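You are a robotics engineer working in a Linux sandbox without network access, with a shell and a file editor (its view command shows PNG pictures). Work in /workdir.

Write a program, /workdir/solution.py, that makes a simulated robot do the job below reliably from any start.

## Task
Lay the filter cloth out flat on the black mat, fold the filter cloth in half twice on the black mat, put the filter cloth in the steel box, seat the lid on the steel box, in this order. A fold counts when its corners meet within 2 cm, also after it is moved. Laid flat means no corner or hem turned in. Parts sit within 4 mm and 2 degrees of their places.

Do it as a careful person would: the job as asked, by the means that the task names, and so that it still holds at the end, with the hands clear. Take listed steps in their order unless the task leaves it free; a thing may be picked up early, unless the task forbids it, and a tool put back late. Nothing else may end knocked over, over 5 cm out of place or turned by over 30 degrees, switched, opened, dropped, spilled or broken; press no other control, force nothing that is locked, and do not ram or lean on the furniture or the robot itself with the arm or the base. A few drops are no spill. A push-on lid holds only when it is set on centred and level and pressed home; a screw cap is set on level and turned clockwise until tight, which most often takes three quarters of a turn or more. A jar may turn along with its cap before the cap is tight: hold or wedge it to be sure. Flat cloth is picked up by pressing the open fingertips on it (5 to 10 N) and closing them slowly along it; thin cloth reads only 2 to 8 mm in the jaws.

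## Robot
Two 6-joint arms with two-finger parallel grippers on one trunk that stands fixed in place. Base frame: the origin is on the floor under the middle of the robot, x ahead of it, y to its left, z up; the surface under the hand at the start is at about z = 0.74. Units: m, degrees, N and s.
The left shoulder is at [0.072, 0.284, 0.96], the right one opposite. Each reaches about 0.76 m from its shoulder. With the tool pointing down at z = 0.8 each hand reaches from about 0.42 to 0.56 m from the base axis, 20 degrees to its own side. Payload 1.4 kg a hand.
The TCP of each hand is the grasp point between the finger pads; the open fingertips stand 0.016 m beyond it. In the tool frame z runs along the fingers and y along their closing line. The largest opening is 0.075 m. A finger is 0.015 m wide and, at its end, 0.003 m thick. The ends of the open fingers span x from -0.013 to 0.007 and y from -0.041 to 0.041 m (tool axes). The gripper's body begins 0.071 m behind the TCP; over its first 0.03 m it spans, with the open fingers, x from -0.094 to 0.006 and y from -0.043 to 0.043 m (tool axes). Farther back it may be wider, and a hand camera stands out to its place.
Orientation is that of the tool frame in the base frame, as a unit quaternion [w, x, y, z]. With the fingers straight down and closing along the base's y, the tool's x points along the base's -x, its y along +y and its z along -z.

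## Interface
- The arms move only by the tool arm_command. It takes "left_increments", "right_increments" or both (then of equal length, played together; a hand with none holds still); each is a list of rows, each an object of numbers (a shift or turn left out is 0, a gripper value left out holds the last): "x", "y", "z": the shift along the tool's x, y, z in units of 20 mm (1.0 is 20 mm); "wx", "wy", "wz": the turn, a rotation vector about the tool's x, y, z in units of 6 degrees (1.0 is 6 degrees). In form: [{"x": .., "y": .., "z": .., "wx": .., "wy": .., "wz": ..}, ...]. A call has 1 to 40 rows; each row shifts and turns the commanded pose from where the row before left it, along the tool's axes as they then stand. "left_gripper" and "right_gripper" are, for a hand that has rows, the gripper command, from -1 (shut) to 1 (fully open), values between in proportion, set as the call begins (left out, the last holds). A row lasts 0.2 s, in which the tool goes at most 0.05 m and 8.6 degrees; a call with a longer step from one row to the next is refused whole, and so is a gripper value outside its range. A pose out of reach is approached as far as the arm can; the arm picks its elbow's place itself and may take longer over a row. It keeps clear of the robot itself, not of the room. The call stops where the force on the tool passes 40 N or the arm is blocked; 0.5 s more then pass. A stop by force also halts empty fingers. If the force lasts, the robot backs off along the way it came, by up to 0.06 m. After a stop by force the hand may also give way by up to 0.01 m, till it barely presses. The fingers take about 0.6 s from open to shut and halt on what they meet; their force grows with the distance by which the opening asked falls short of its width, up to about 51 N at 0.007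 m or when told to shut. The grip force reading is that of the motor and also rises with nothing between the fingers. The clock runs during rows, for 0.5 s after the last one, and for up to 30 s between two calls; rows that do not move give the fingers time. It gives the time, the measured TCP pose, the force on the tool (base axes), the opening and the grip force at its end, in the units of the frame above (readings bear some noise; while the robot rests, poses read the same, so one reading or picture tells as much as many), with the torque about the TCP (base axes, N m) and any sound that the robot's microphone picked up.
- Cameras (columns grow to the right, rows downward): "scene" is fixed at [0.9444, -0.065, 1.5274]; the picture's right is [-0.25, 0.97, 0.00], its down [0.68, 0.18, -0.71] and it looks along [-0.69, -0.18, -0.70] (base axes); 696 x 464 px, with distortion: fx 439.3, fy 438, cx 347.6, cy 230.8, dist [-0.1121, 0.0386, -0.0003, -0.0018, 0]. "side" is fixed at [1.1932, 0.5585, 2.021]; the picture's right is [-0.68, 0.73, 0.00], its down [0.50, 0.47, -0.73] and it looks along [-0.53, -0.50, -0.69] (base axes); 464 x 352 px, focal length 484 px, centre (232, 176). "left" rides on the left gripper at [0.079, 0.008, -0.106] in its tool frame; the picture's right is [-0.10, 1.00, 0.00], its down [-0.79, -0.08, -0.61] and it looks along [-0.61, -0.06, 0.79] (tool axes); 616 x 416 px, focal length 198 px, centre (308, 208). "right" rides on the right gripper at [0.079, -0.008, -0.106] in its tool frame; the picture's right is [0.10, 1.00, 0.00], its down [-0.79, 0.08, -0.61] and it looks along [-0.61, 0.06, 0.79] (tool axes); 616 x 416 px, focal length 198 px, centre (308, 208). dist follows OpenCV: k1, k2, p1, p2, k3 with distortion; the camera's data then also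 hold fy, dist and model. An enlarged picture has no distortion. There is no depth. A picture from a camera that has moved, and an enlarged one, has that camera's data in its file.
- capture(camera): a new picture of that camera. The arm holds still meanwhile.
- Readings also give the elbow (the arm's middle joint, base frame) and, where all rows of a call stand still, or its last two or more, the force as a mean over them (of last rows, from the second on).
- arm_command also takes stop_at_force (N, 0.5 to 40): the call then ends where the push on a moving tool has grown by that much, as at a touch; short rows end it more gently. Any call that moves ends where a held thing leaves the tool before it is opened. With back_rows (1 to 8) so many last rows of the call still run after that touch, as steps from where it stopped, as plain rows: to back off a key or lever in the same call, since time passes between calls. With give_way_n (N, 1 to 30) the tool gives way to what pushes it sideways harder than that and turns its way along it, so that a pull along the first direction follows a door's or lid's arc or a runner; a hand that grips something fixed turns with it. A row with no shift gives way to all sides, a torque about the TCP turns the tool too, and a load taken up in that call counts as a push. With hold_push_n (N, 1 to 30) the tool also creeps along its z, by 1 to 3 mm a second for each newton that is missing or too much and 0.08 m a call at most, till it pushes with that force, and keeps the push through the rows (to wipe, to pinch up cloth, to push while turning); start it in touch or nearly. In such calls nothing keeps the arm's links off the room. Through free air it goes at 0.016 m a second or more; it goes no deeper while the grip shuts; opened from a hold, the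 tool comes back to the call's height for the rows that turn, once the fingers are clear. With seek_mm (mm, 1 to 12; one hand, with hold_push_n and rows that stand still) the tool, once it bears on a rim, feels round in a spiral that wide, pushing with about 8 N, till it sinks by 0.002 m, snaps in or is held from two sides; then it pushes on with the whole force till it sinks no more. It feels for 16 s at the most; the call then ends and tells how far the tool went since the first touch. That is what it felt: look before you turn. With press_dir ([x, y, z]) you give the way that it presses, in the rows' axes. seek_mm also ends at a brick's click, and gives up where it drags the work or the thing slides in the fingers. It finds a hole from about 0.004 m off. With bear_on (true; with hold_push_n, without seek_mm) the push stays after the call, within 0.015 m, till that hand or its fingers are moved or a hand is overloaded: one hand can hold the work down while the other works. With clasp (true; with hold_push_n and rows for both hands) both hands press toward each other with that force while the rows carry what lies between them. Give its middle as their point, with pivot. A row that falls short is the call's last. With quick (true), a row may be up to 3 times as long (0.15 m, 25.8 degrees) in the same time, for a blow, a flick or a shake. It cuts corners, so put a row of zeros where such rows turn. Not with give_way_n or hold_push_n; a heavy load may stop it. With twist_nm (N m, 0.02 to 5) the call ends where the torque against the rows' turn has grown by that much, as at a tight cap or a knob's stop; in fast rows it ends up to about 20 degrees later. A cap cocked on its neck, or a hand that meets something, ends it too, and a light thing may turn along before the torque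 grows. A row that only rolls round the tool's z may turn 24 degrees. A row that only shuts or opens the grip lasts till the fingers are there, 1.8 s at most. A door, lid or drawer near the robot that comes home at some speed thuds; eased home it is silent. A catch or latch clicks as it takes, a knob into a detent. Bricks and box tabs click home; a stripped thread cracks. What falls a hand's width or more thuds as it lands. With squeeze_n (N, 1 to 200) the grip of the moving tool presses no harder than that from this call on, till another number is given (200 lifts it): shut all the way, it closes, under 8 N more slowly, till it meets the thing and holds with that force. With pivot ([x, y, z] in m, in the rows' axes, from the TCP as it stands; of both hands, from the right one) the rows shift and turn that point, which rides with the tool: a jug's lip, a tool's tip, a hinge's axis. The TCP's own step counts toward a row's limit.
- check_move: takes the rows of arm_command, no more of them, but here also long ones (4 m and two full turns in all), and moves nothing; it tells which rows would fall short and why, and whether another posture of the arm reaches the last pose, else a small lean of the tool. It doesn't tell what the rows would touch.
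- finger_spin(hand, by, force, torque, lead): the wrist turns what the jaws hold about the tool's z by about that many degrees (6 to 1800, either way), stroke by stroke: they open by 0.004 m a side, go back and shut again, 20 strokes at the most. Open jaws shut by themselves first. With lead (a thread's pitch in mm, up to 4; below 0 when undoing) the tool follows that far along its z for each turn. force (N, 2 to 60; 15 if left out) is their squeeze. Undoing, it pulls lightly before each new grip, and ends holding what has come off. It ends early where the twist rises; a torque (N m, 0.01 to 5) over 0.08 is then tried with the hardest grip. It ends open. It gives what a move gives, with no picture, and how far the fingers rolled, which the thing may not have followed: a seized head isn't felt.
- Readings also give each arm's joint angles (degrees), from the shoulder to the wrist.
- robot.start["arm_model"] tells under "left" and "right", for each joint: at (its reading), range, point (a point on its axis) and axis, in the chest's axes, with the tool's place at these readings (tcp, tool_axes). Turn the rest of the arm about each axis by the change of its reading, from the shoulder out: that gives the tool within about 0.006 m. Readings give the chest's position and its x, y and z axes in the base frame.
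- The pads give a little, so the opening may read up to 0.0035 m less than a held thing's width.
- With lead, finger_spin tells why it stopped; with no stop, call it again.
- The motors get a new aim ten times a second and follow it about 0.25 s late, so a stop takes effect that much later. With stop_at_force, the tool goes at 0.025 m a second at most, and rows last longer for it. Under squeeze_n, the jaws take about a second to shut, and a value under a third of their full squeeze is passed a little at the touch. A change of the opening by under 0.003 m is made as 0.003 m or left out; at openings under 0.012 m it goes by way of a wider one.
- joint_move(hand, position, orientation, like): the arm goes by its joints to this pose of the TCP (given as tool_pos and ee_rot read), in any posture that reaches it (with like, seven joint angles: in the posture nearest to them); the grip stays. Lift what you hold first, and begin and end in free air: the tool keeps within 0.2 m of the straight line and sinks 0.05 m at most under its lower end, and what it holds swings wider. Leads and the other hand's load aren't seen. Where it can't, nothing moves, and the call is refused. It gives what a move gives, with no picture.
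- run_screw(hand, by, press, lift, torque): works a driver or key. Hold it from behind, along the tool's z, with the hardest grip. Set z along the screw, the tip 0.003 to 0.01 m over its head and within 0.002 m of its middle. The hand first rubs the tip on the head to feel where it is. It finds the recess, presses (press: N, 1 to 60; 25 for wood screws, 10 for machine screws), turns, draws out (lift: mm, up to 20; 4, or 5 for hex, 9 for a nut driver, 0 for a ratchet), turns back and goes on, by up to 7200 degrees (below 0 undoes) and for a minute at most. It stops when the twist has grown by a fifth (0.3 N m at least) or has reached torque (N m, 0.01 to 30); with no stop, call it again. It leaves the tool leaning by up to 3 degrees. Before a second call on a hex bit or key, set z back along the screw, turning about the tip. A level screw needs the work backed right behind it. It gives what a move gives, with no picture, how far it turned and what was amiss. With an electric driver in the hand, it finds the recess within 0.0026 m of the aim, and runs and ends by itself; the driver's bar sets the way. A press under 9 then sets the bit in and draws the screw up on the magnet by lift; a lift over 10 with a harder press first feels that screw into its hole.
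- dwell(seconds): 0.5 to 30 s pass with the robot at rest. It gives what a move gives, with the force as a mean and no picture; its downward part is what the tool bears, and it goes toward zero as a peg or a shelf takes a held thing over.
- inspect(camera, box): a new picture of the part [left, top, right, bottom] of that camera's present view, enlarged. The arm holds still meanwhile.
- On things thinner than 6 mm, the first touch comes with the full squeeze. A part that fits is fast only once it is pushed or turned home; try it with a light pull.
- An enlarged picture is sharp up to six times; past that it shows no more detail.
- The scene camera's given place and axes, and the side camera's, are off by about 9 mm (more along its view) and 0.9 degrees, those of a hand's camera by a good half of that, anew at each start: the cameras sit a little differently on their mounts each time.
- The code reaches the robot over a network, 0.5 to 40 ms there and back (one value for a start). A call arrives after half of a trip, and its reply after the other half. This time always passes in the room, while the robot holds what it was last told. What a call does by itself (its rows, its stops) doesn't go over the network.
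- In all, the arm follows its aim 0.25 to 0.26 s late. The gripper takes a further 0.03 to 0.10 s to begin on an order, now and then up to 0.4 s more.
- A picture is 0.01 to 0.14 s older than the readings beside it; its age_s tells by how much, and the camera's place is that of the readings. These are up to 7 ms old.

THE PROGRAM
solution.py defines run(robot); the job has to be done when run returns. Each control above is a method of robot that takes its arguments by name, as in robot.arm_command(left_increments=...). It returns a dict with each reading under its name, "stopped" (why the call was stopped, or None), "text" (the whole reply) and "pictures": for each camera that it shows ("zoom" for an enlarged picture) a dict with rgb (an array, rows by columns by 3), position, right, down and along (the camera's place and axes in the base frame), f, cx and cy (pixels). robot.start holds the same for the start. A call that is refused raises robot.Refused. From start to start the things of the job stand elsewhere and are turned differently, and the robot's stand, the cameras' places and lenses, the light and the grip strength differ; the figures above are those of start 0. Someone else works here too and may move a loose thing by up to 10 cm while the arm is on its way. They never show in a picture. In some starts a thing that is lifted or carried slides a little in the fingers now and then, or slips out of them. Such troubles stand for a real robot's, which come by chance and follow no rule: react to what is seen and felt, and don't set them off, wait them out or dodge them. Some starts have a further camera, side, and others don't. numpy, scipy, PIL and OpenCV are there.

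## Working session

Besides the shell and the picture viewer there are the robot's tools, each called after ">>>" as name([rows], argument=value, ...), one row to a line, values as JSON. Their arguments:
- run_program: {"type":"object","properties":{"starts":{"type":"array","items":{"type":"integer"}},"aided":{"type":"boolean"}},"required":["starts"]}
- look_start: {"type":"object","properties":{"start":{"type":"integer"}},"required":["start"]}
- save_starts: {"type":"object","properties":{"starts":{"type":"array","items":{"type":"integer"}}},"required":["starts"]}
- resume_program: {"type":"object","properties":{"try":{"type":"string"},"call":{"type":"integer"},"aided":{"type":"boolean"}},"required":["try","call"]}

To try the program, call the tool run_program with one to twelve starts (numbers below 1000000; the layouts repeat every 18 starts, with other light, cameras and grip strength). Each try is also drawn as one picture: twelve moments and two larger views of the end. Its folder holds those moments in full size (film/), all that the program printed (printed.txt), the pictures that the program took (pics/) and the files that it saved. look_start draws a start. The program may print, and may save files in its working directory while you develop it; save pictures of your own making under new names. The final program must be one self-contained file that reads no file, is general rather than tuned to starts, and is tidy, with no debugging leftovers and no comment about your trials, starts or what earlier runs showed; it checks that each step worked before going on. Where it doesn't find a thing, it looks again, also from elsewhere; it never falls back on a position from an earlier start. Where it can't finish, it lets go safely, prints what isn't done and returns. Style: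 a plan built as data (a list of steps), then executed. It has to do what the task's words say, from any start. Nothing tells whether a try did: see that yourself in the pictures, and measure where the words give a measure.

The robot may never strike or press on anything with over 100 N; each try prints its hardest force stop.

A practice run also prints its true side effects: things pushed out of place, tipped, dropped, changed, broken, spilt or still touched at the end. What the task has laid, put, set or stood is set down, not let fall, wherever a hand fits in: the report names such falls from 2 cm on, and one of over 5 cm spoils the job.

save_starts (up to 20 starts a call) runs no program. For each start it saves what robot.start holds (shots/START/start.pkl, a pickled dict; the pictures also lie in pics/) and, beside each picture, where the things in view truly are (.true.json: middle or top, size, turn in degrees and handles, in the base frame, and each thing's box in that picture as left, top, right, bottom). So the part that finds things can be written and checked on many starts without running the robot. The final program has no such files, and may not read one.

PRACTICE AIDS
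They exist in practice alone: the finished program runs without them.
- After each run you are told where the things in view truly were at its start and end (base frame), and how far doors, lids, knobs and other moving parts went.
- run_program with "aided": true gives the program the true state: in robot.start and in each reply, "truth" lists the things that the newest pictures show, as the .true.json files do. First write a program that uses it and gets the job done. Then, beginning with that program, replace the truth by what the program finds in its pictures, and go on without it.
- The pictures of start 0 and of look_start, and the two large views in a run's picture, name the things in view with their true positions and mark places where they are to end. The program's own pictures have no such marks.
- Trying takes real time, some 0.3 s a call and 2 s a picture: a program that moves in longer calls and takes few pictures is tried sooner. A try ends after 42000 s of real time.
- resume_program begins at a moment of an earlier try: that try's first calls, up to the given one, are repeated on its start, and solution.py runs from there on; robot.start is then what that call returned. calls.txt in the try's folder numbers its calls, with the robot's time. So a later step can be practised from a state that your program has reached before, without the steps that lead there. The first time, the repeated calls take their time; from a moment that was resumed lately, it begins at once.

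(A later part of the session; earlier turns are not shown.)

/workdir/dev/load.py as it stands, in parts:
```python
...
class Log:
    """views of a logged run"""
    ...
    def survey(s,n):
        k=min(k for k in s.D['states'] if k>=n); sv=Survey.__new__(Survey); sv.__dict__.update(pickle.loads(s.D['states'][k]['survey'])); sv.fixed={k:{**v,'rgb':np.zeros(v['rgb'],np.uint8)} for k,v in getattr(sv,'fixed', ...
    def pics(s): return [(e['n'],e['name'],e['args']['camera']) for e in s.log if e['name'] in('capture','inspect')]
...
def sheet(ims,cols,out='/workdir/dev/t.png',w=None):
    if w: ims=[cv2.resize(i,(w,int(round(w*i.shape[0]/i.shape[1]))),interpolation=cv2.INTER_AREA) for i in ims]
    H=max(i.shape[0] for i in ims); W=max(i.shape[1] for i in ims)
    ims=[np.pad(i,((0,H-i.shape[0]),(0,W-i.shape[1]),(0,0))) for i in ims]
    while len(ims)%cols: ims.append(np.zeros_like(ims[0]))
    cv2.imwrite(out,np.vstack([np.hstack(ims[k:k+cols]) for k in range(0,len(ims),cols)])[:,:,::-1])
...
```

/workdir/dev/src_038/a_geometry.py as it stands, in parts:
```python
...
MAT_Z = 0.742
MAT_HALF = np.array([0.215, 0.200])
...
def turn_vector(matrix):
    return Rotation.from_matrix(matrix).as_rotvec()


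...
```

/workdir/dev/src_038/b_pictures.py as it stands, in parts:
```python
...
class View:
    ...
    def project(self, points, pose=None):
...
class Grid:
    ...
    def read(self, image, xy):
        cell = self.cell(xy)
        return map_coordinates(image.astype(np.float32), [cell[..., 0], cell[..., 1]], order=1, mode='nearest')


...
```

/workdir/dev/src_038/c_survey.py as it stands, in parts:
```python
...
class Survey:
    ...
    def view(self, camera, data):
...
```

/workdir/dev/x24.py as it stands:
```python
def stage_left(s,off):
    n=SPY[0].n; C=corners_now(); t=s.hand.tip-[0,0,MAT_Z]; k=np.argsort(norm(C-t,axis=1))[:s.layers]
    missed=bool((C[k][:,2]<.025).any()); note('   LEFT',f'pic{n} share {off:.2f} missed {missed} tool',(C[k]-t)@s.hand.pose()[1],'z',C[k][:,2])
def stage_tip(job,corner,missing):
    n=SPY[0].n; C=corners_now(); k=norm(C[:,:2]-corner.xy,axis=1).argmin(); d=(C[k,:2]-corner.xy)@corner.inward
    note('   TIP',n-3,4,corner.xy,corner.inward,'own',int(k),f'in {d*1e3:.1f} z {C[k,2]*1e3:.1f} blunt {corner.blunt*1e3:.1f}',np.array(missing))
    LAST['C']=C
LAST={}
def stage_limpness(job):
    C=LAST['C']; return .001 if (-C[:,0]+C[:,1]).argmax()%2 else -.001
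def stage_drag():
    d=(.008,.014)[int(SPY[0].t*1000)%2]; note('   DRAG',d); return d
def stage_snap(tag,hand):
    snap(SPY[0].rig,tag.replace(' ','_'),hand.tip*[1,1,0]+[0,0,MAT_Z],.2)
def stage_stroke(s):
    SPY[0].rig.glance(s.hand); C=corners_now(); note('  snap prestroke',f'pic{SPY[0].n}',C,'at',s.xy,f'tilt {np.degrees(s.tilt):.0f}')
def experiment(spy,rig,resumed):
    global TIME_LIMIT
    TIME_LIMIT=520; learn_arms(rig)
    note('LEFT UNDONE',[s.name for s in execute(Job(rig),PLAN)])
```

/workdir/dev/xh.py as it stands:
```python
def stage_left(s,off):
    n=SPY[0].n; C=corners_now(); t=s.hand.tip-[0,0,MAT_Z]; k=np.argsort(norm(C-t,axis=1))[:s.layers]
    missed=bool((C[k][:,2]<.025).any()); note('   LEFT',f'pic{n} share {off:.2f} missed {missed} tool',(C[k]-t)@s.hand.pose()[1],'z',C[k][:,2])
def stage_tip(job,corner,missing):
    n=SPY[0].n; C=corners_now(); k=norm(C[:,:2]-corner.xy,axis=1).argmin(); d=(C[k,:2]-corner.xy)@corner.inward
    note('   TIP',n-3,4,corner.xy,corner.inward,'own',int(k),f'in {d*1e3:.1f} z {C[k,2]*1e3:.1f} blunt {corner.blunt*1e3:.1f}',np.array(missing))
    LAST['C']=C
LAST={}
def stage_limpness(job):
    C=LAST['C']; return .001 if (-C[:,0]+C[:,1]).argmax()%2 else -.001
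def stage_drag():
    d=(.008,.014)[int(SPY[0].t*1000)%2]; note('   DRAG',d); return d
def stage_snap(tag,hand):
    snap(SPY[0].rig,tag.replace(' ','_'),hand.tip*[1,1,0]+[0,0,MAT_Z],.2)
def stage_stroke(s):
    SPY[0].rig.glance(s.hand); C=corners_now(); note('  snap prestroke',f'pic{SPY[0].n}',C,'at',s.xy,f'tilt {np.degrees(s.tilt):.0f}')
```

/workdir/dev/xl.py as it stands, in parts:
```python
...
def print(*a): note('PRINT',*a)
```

```bash
cd /workdir && cat dev/an91.py; python3 dev/an91.py 038_start119:373; grep "press \|held \|swept" runs/038_start119/notes.txt | cut -c1-200 | sed -n 5,34p
```

```text
exec(open('/workdir/dev/load.py').read())
def note(*a): pass
ims=[]
for a in sys.argv[1:]:
    run,ns=a.split(':'); G=Log(run)
    for n in map(int,ns.split(',')):
        L=next(l for l in G.looks() if l[0]<=n<=l[-1]); caps=[k for k in L[:2]]; ins=[k for k in L if G.by[k]['name']=='inspect']
        nf=len(G.survey(n).fixed); ks=caps+ins[nf:2*nf]
        for k in ks:
            v=G.view(k); im=v.rgb.copy(); m=cloth_pixels(v)
            cv2.drawContours(im,cv2.findContours(np.uint8(m),cv2.RETR_LIST,1)[0],-1,(0,255,0),1); cv2.drawContours(im,cv2.findContours(np.uint8(v.hidden),cv2.RETR_LIST,1)[0],-1,(255,0,0),1); ims.append(im); print(k,v.camera,v.white)
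sheet(ims,2,w=700)
369 right [-0.068 -0.043]
370 scene [-0.032 -0.023]
372 scene [-0.032 -0.023]
373 side [-0.015 -0.017]
[69 80s]   swept w31 lag 3 z2.1
[71 82s]    held Scoop l sw0 op34 st1.8 ld0 sl0.85 | w31 z14 pinch 25 tool [[-27, 51, 20]]
[88 109s] press l [-134.  138.] in 3 face -87 tilt 0 z1 off -2,3 F10 step 1.3 | press r [ 14. -59.] in 83 face -7 tilt 0 z0 off -0,2 F6 step 1.3 |
[92 113s]   swept w26 lag 2 z1.2 w18 lag 3 z0.2
[94 114s]    held Scoop l sw0 op34 st1.3 ld0 sl0.85 | w26 z17 pinch 26 tool [[-13, 31, 7]]
[95 114s]    held Scoop r sw0 op34 st1.3 ld0 sl0.85 | w18 z12 pinch 25 tool [[-5, -2, 3]]
[122 154s] press l [187. 188.] in -145 face -55 tilt 28 z4 off 0,-3 F9 step 1.3 | press r [220. -86.] in 138 face 48 tilt 32 z4 off 2,2 F6 step 1.3 |
[126 158s]   swept w21 lag 2 z4.3 w0 lag 6 z4.4
[128 159s]    held Scoop l sw0 op34 st1.3 ld0 sl0.85 | w21 z13 pinch 26 tool [[7, 1, 0]]
[129 159s]    held Scoop r sw0 op34 st1.3 ld0 sl0.85 | w0 z16 pinch 22 tool [[29, -6, -13]]
[139 171s] press r [224. -83.] in 138 face 48 tilt 34 z3 off 3,2 F11 step 1.8 |
[142 174s]   swept w8 lag 8 z5.2
[144 176s]    held Scoop r sw0 op34 st1.8 ld0 sl0.85 | w0 z31 pinch 20 tool [[42, 21, -20]]
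[154 188s] press r [228. -89.] in 138 face 48 tilt 34 z3 off 2,5 F12 step 0.9 |
[157 191s]   swept w0 lag -1 z4.4
[159 192s]    held Scoop r sw0 op34 st0.9 ld0 sl0.85 | w0 z11 pinch 29 tool [[25, -15, -6]]
[180 218s] press l [-129.  140.] in -32 face 58 tilt 0 z-0 off -3,2 F11 step 1.3 | press r [-113. -121.] in 51 face 141 tilt 0 z-1 off -2,-0 F10 step 1.3 |
[184 222s]   swept w26 lag -2 z-0.3 w18 lag -1 z-0.2
[186 223s]    held Scoop l sw0 op34 st1.3 ld0 sl0.85 | w26 z16 pinch 30 tool [[16, -34, 14]]
[187 223s]    held Scoop r sw0 op34 st1.3 ld0 sl0.85 | w18 z15 pinch 29 tool [[0, -2, 2]]
[210 256s] press l [190. 187.] in -136 face -46 tilt 28 z4 off 3,-3 F9 step 1.3 | press r [193. -67.] in 136 face 46 tilt 26 z3 off 2,4 F9 step 1.3 |
[214 260s]   swept w21 lag 4 z4.6 w0 lag 17 z4.5
[216 261s]    held Scoop l sw0 op34 st1.3 ld0 sl0.85 | w21 z10 pinch 24 tool [[5, -1, 1]]
[217 261s]    held Scoop r sw0 op34 st1.3 ld0 sl0.85 | w0 z32 pinch 11 tool [[45, -30, 8]]
[227 274s] press r [215. -83.] in 136 face 46 tilt 32 z3 off -0,-1 F10 step 1.8 |
[230 277s]   swept w0 lag 11 z4.5
[232 278s]    held Scoop r sw0 op34 st1.8 ld0 sl0.85 | w0 z38 pinch 17 tool [[59, -4, -19]]
[242 291s] press r [ 202. -101.] in 136 face 46 tilt 26 z-2 off 4,4 F9 step 0.9 |
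[245 295s]   swept w18 lag -1 z-0.9
[247 296s]    held Scoop r sw0 op34 st0.9 ld0 sl0.85 | w18 z12 pinch 29 tool [[8, -4, 0]]
```

View /workdir/dev/t.png

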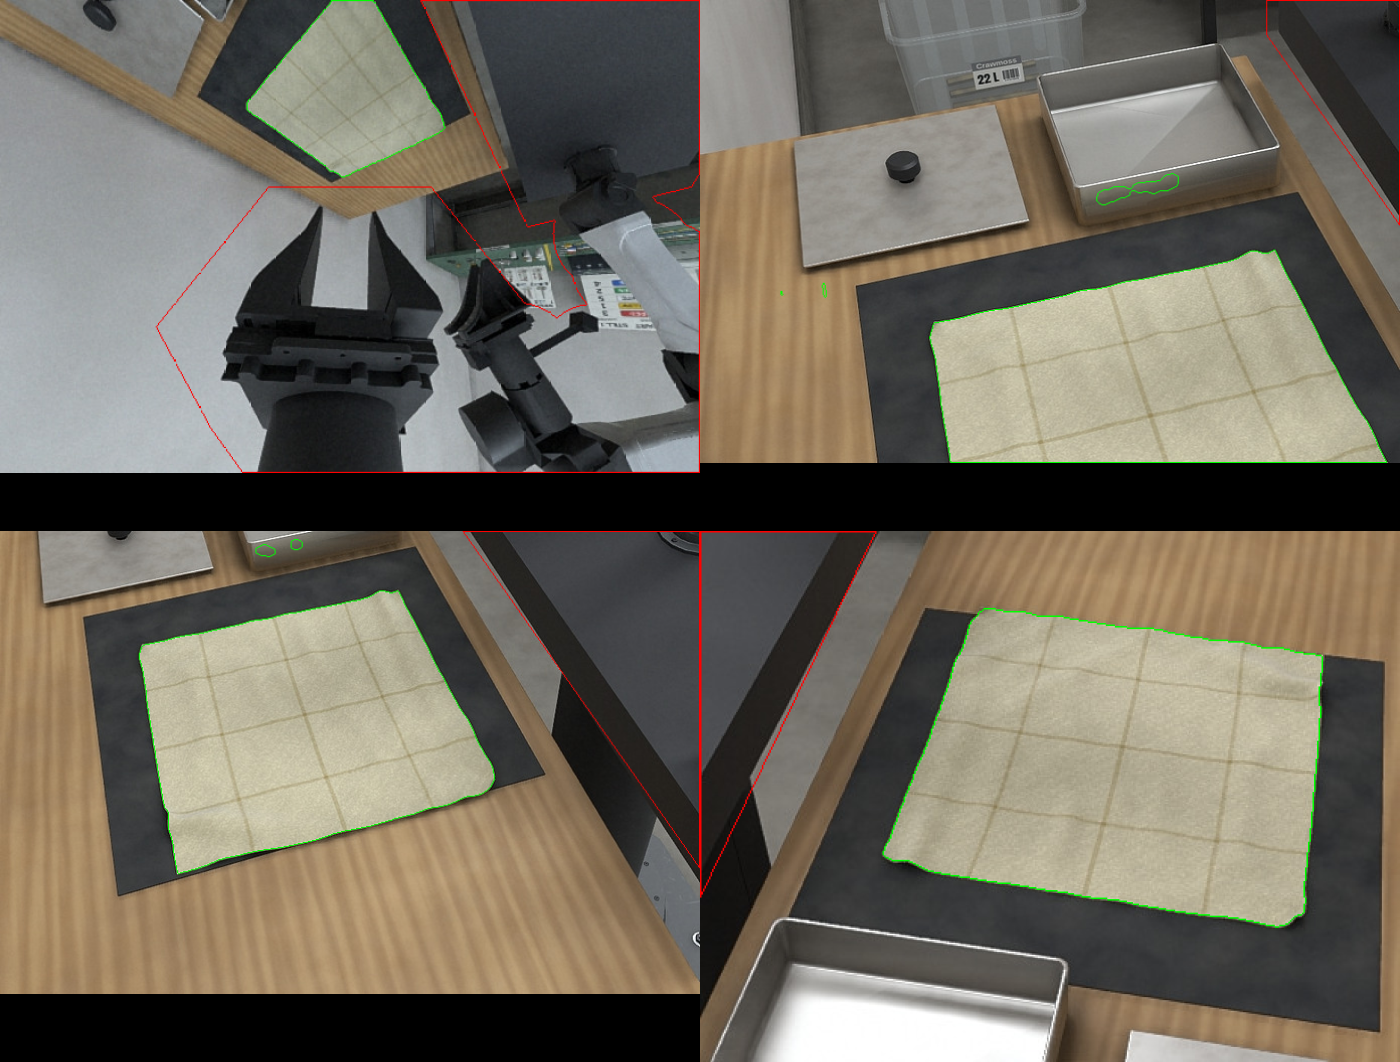

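```bash
cd /workdir && sed -n 95,167p src/c_survey.py; sed -n 138,173p src/b_pictures.py; python3 - <<'E'
exec(open('/workdir/dev/load.py').read())
def note(*a): print(*a)
G=Log('038_start119'); ims=[]
for n,nm,c in G.pics():
    if 334<n<369 and nm=='capture':
        v=G.view(n); w=G.view(n,False); print(n,c,v.registered,(v.place-w.place)*1e3,np.degrees(turn_vector(v.axes@w.axes.T)))
        im=v.rgb.copy(); P=np.array([[a,b,MAT_Z] for a,b in MAT_HALF*[[1,1],[-1,1],[-1,-1],[1,-1]]])
        for u,col in((v,(0,255,0)),(w,(255,0,0))):
            for a,b in zip(P,np.roll(P,1,0)):
                q=np.linspace(a,b,40); q=q[(q-u.place)@u.axes[:,2]>.03]
                if len(q): cv2.polylines(im,[np.int32(u.project(q))],False,col,1)
        cv2.putText(im,f'{n}',(4,16),0,.55,(0,255,255),2); ims.append(im)
sheet(ims,3)
E
```

```text
        return slopes

    def absorb(self, slopes, before, change, after):
        """Take in that a linear function of the estimate, spread as before, proved to be change, spread as after."""
        gain = self.covariance @ slopes.T @ np.linalg.inv(before)
        self.x = self.x + gain @ change
        self.covariance = self.covariance - gain @ (before - after) @ gain.T

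    def register(self, view):
        """Fit the view's pose to the sides of the mat and the table, and learn from it."""
        place, axes, table = view.place, view.axes, self.x[self.part['table']]

        def deviation(x):
            other_place, other_axes = self.camera_pose(view, x)
            return np.r_[other_place - place, turn_vector(other_axes @ axes.T), x[self.part['table']] - table]

        def pose(change):
            return place + change[:3], turn(change[3:6]) @ axes

        slopes = self.slopes(deviation, ('stand', 'table', view.camera))
        play = [0.0002] * 3 + [rad(0.01)] * 3 if view.q is None else [0.0012] * 3 + [rad(0.2)] * 3
        before = slopes @ self.covariance @ slopes.T + np.diag(np.r_[play, [0.001] * 4] ** 2)
        spread = np.sqrt(before.diagonal())
        widest = np.clip(2.5 * view.focal[0] * (spread[:3].max() / (place[2] - MAT_Z) + spread[3:6].max()), 6, 26)
        change = np.zeros(10)
        for reach in (widest, widest / 2.5, 3):
            view.place, view.axes = pose(change)
            found = find_sides(view, round(reach), table + change[6:])
            if len(found) < 15:
                view.place, view.axes = place, axes
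                return False
            side, found_at = found[:, 0].astype(int), change[6:].copy()

            def residuals(trial):
                moved = ((side >= 4) * (trial[6:] - found_at)[side % 4])[:, None] * SIDE_NORMALS[side % 4]
                return ((view.project(found[:, 1:4] + moved, pose(trial)) - found[:, 4:6]) * found[:, 6:]).sum(1)

            change, after = robust_fit(residuals, before, change, max(reach / 5, 0.8))
        if np.median(np.abs(residuals(change))) > 0.7 or change @ np.linalg.solve(before, change) > 45:
            view.place, view.axes = place, axes
            return False
        self.absorb(slopes, before, change, after)
        view.place, view.axes = pose(change)
        return True

    def register_fingers(self, name, views):
        """Learn where a hand's camera sits from the open fingers, which stay dark in every view."""
        view = views[0]
        bright = np.max([v.logs[..., 1] for v in views], 0)

        def ends(x):
            return view.project(FINGER_ENDS, self.mount_pose(name, x)).ravel()

        seen = []
        for u, v in ends(self.x).reshape(2, 2).astype(int):
            patch = cv2.resize(np.exp(bright[v - 20:v + 40, u - 24:u + 24]), None, fx=4, fy=4,
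                               interpolation=cv2.INTER_CUBIC)
            dark, light = np.percentile(patch[160:], 10), np.median(patch[:80])
            _, labels, stats, _ = cv2.connectedComponentsWithStats(np.uint8(patch < 0.55 * dark + 0.45 * light))
            if light < 1.6 * dark or len(stats) < 2:
                return False
            rows, columns = np.nonzero(labels == 1 + stats[1:, cv2.CC_STAT_AREA].argmax())
            if rows.min() == 0:
                return False
            seen += [u - 24 + (columns[rows < rows.min() + 6].mean() + 0.5) / 4, v - 20 + rows.min() / 4 - 0.5]
        slopes, noise = self.slopes(ends, (name,)), np.eye(4) * 0.8 ** 2
        before = slopes @ self.covariance @ slopes.T
        share = before @ np.linalg.inv(before + noise)
        surprise = seen - ends(self.x)
        if surprise @ np.linalg.solve(before + noise, surprise) > 30:
            return False
        self.absorb(slopes, before, share @ surprise, before - share @ before)
        return True
    if len(casts) < 150:
        return False
    view.white = view.white + np.median(casts, 0)
    return True


def find_sides(view, reach, table):
    """Points on the sides of the mat (0-3) and the table (4-7), each with its pixel and normal."""
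    redness = np.exp(view.logs[..., 0] - view.white[0]) - np.exp(view.logs[..., 2] + view.white[1])
    wood, grey = view.wood().astype(np.float32), view.grey().astype(np.float32)
    clear = view.clear_of_gripper().astype(np.float32)
    steps = np.arange(-reach - 4, reach + 4.1, 0.5)
    found = []
    for side in range(8):
        sides, z = (np.tile(MAT_HALF, 2), MAT_Z) if side < 4 else (table, MAT_Z - 0.002)
        outward, along = SIDE_NORMALS[side % 4], SIDE_NORMALS[(side + 1) % 4]
        if side >= 4 and view.place @ outward > sides[side % 4] - 0.01:
            continue
        spots = np.linspace(0.015 - sides[(side + 3) % 4], sides[(side + 1) % 4] - 0.015, 32)
        points = outward * sides[side % 4] + spots[:, None] * along + z * UP
        pixels = view.project(points)
        normals = left_of(unit(view.project(points + 1e-3 * along) - pixels))
        to_wood = view.project(points + 1e-3 * outward * (1 if side < 4 else -1)) - pixels
        normals *= np.sign((to_wood * normals).sum(1))[:, None]
        lines = pixels[:, None] + steps[:, None] * normals[:, None]
        value, is_wood, is_grey, usable = (view.sample(image, lines) for image in (redness, wood, grey, clear))
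        usable = usable * view.inside(lines)
        fit = is_wood[:, 14:] * is_grey[:, :-14] * usable[:, 14:] * usable[:, :-14]
        rise = (value[:, 8:-6] - value[:, 6:-8]) * (fit > 0.7) / (1 + (steps[7:-7] / reach) ** 2)
        for i in np.flatnonzero((rise.max(1) > 2) & ((points - view.place) @ view.axes[:, 2] > 0.05)):
            k = rise[i].argmax() + 7
            ramp = value[i, k - 5:k + 6]
            if ramp[-1] - ramp[0] > 15:
                offset = steps[k - 5] + 0.5 * (((ramp[-1] - ramp) / (ramp[-1] - ramp[0])).sum() - 0.5)
                found.append(np.r_[side, points[i], pixels[i] + offset * normals[i], normals[i]])
    return np.array(found).reshape(-1, 8)
338 left True [-0.209 -0.07   0.579] [-0.258  0.02   0.168]
339 right True [ 0.107 -0.784 -0.72 ] [-0.121  0.109 -0.149]
361 left True [-0.621 -0.151 -0.957] [0.168 0.172 0.005]
362 right False [0. 0. 0.] [0. 0. 0.]
364 right False [0. 0. 0.] [0. 0. 0.]
366 left True [-0.111 -0.135  0.402] [-0.102 -0.019 -0.088]
367 right False [0. 0. 0.] [0. 0. 0.]
```

View /workdir/dev/t.png

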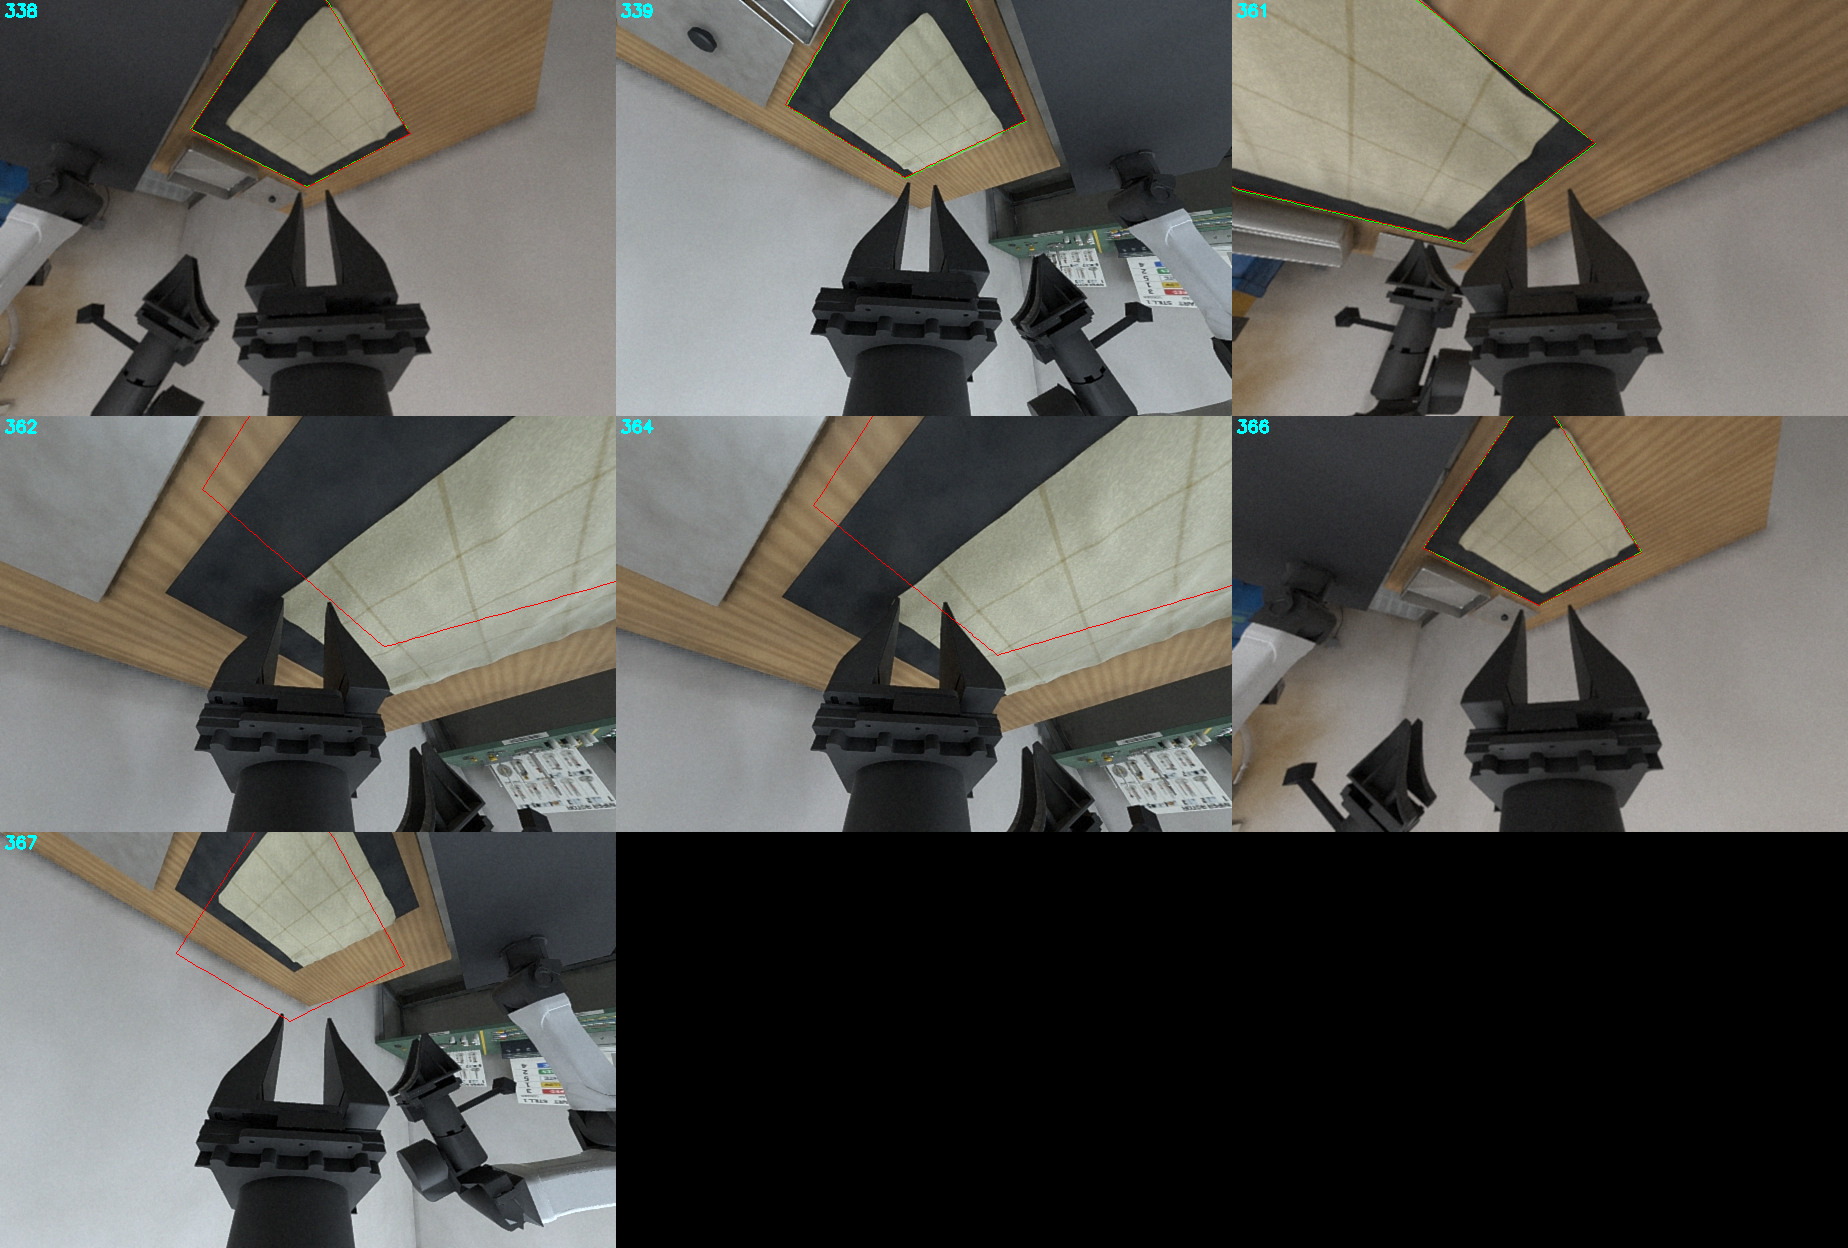

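```bash
cd /workdir && sed -n 1,94p src/c_survey.py; python3 - <<'E'
exec(open('/workdir/dev/load.py').read())
G=Log('038_start119')
for n in (333,334,335,336,337,339,359,360,362,363,364,365,367,374,375,376,377):
    e=G.by[n]; r=e['reply']
    print(n,e['name'],r.get('right_joint angles'),r.get('right_tool_pos'),r.get('right_wrist_force'),r.get('stopped'),[l[:150] for l in r['text'].split('\n') if not l.startswith(('left_','right_','chest','time_s','truth','stops'))][:2])
sv=G.survey(339); print(sv.x[sv.part['right']]); sv=G.survey(362); print(sv.x[sv.part['right']]);sv=G.survey(500); print(sv.x[sv.part['right']])
for n,nm,c in G.pics():
    if n>360 and nm=='capture' and c=='right': print(n,G.view(n).registered,end=' ')
E
```

```text
# ---------------------------------------------------------------- self-calibration

FINGER_ENDS = np.array([[0.005, -0.039, 0.016], [0.005, 0.039, 0.016]])
HANDS = ('left', 'right')


def robust_fit(residuals, covariance, guess, noise):
    """Most likely parameters under a Gaussian prior round zero and heavy-tailed residuals."""
    prior, x = np.linalg.inv(covariance), guess.copy()
    start = residuals(x)
    slopes = np.array([(residuals(x + 1e-5 * e) - start) / 1e-5 for e in np.eye(len(x))]).T
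    for _ in range(8):
        error = residuals(x)
        weight = 1 / (noise ** 2 + (1.4 * error) ** 2)
        information = prior + (slopes.T * weight) @ slopes
        x = x - np.linalg.solve(information, prior @ x + (slopes.T * weight) @ error)
    return x, np.linalg.inv(information)


class Survey:
    """A Kalman estimate of how the stand, the cameras and the joints truly sit, learnt from pictures."""

    def __init__(self, start, mat_middle, mat_turn):
        stand = np.r_[-about_z(-mat_turn)[:2, :2] @ mat_middle, -mat_turn]
        camera = [0.007] * 3 + [rad(0.7)] * 3
        arm = [rad(1.5)] * 6 + [0.002] * 3 + [rad(0.8)] * 3 + [0.004] * 3 + [rad(0.5)] * 3
        parts = [('stand', stand, [0.03, 0.03, rad(3)]), ('table', TABLE_SIDES, [0.008] * 4),
                 ('scene', np.zeros(6), camera), ('side', np.zeros(6), camera),
                 ('left', np.zeros(18), arm), ('right', np.zeros(18), arm)]
        ends = np.cumsum([len(mean) for _, mean, _ in parts])
        self.part = {name: np.arange(end - len(mean), end) for (name, mean, _), end in zip(parts, ends)}
        self.x = np.concatenate([mean for _, mean, _ in parts])
        self.covariance = np.diag(np.concatenate([spread for _, _, spread in parts]) ** 2)
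        self.foot, self.mount, self.white, self.fixed = {}, {}, {}, {}
        chest = np.array(start['chest position'])
        for name in HANDS:
            model, view = start['arm_model'][name], View(name, start['pictures'][name])
            axes = Rotation.from_matrix(np.transpose(model['tool_axes'])).as_matrix()
            self.foot[name] = chest + np.r_[model['point'][0][:2], 0]
            self.mount[name] = (axes.T @ (view.read_place - chest - model['tcp']), axes.T @ view.read_axes)
            body = view.tint()[int(0.92 * len(view.rgb)):, int(view.centre[0]) - 25:int(view.centre[0]) + 25]
            self.white[name] = np.median(body.reshape(-1, 2), 0) - GRIPPER_TINT

    def stand(self, x=None):
        tx, ty, angle = (self.x if x is None else x)[self.part['stand']]
        return np.array([tx, ty, 0]), about_z(angle)

    def foot_pose(self, name, x=None):
        x = self.x if x is None else x
        shift, swing = self.stand(x)
        own = x[self.part[name]]
        return shift + swing @ (self.foot[name] + own[6:9]), swing @ turn(own[9:12])

    def tool_pose(self, name, q, x=None):
        x = self.x if x is None else x
        foot, lean = self.foot_pose(name, x)
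        tcp, axes = chain(q + x[self.part[name]][:6])[3:]
        return foot + lean @ tcp, lean @ axes

    def joints_for(self, name, tcp, axes):
        foot, lean = self.foot_pose(name)
        return solve_chain(lean.T @ (tcp - foot), lean.T @ axes) - self.x[self.part[name]][:6]

    def mount_pose(self, name, x=None):
        own = (self.x if x is None else x)[self.part[name]]
        return self.mount[name][0] + own[12:15], turn(own[15:18]) @ self.mount[name][1]

    def camera_pose(self, view, x):
        if view.q is None:
            shift, swing = self.stand(x)
            own = x[self.part[view.camera]]
            return shift + swing @ (view.read_place + own[:3]), swing @ turn(own[3:]) @ view.read_axes
        tcp, axes = self.tool_pose(view.camera, view.q, x)
        place, camera_axes = self.mount_pose(view.camera, x)
        return tcp + axes @ place, axes @ camera_axes

    def view(self, camera, data):
        view = View(camera, data)
        view.white = self.white.get(camera, np.zeros(2))
        if camera in HANDS:
            place, camera_axes = self.mount[camera]
            axes = view.read_axes @ camera_axes.T
            view.q = solve_chain(view.read_place - axes @ place - self.foot[camera], axes)
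        view.place, view.axes = self.camera_pose(view, self.x)
        return view

    def slopes(self, function, names):
        """How a function of the estimate changes with the named parts of it."""
        slopes = np.zeros((len(function(self.x)), len(self.x)))
        for i in np.concatenate([self.part[name] for name in names]):
            step = np.eye(len(self.x))[i] * 1e-5
            slopes[:, i] = (function(self.x + step) - function(self.x - step)) / 2e-5
333 arm_command [-44.0, -9.4, 0.0, 92.4, 70.1, 92.4, 0.2] [0.2584, -0.5008, 1.0758] [-0.7, 3.4, -3.3] None ["left joints allow a turn about the tool's z of: [20.0, -50.0]"]
334 inspect None None None None ['4.40 times; it has an f, cx and cy of its own']
335 arm_command [-44.0, -9.4, 0.0, 92.4, 70.1, 92.4, 0.3] [0.2583, -0.5009, 1.0759] [-1.6, 2.2, -2.7] None ["left joints allow a turn about the tool's z of: [20.0, -50.0]"]
336 arm_command [-44.0, -9.4, 0.0, 92.4, 70.1, 92.4, 0.3] [0.2581, -0.5011, 1.0761] [-2.0, 2.4, -2.3] None ["left joints allow a turn about the tool's z of: [190.0, -60.0]"]
337 arm_command [44.0, -20.1, 0.0, 96.9, 69.3, 90.2, -1.0] [0.2422, -0.1263, 1.0982] [3.0, 0.2, 4.0] None ["left joints allow a turn about the tool's z of: [130.0, -130.0]", "right joints allow a turn about the tool's z of: [130.0, -120.0]"]
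339 capture None None None None ['taken']
359 inspect None None None None ['6.03 times; it has an f, cx and cy of its own']
360 arm_command [18.0, 67.2, 0.0, 27.1, 63.1, 82.4, -25.6] [0.5991, -0.1209, 0.8652] [-9.8, -2.2, -0.5] None ["left joints allow a turn about the tool's z of: [80.0, -10.0]", "right joints allow a turn about the tool's z of: [10.0, -90.0]"]
362 capture None None None None ['taken']
363 dwell [18.0, 68.0, 0.0, 27.4, 64.0, 82.3, -25.6] [0.5935, -0.1229, 0.8558] [-12.8, -4.0, -1.4] None []
364 capture None None None None ['taken']
365 arm_command [43.5, -19.6, 0.0, 96.0, 73.3, 90.1, -0.8] [0.2339, -0.1361, 1.0949] [3.3, 0.7, 4.3] None ["left joints allow a turn about the tool's z of: [130.0, -130.0]", "right joints allow a turn about the tool's z of: [130.0, -130.0]"]
367 capture None None None None ['taken']
374 arm_command [-43.8, -9.2, 0.0, 92.4, 69.4, 92.7, 0.2] [0.2608, -0.5033, 1.0756] [-1.2, 3.3, -3.6] None ["left joints allow a turn about the tool's z of: [210.0, -30.0]", "right joints allow a turn about the tool's z of: [120.0, -120.0]"]
375 capture None None None None ['taken']
376 arm_command [-43.8, -9.1, 0.0, 92.4, 69.3, 92.7, 0.2] [0.2609, -0.5035, 1.0758] [-2.4, 2.6, -3.9] None ["left joints allow a turn about the tool's z of: [210.0, -30.0]"]
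377 arm_command [-43.8, -9.1, 0.0, 92.4, 69.3, 92.7, 0.2] [0.2609, -0.5036, 1.076] [-0.2, 3.1, -2.8] None ["left joints allow a turn about the tool's z of: [210.0, -40.0]"]
[-0.019  0.026  0.017  0.083  0.012 -0.013  0.007 -0.002 -0.001  0.013 -0.023 -0.007  0.008  0.002 -0.014  0.009 -0.006  0.002]
[-0.019  0.026  0.017  0.083  0.012 -0.013  0.007 -0.002 -0.001  0.013 -0.023 -0.007  0.008  0.002 -0.014  0.009 -0.005  0.002]
[-0.024  0.031  0.001  0.093  0.013 -0.007  0.006 -0.002 -0.002  0.012 -0.019 -0.008  0.007  0.002 -0.013  0.008 -0.006 -0.   ]
362 False 364 False 367 False 369 False 390 True 397 False 399 False 422 True 429 True 451 True 458 False 460 True 475 False 477 True 494 True 513 True 
```

```bash
cd /workdir; ls; wc -l src/*; grep -n "limpness" -r src dev/xh.py dev/x24.py; ls runs | tail -20
```

```text
dev
pics
runs
shots
solution.py
src
start0
   150 src/a_geometry.py
   173 src/b_pictures.py
   167 src/c_survey.py
   376 src/d_motion.py
    53 src/e_setup.py
   169 src/f_cloth_vision.py
   173 src/f_steel_vision.py
   332 src/g_cloth_hands.py
   457 src/h_cloth_steps.py
    43 src/i_box.py
   228 src/j_lid.py
   104 src/y_job.py
    11 src/z_run.py
  2436 total
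src/h_cloth_steps.py:185:        job.limpness += np.clip(norm(tips[1] - tips[3]) - norm(tips[0] - tips[2]), -0.015, 0.015)
src/h_cloth_steps.py:186:        note('  limpness', np.array([norm(tips[1] - tips[3]) - norm(tips[0] - tips[2]), job.limpness]))
src/h_cloth_steps.py:207:    job.limpness *= -np.sign((spot @ site.ahead) * (spot @ site.left)) * (job.cloth.area > 0.9 * CLOTH_SIDE ** 2)
src/h_cloth_steps.py:209:    job.limpness += sum(0.008 * side_of(hold.hand) for hold in doubled)
src/h_cloth_steps.py:330:    return side * job.limpness >= 0
src/h_cloth_steps.py:358:    note('  limp', np.array([job.limpness, stage_limpness(job)]), 'hem', job.hem_side, 'plans', len(plans))
dev/xh.py:9:def stage_limpness(job):
dev/x24.py:9:def stage_limpness(job):
037_start104
037_start105
037_start107
037_start116
037_start91
037_start95
037_start97
037_start98
038_start110
038_start111
038_start112
038_start113
038_start114
038_start115
038_start117
038_start119
038_start120
038_start122
038_start124
038_start125
```

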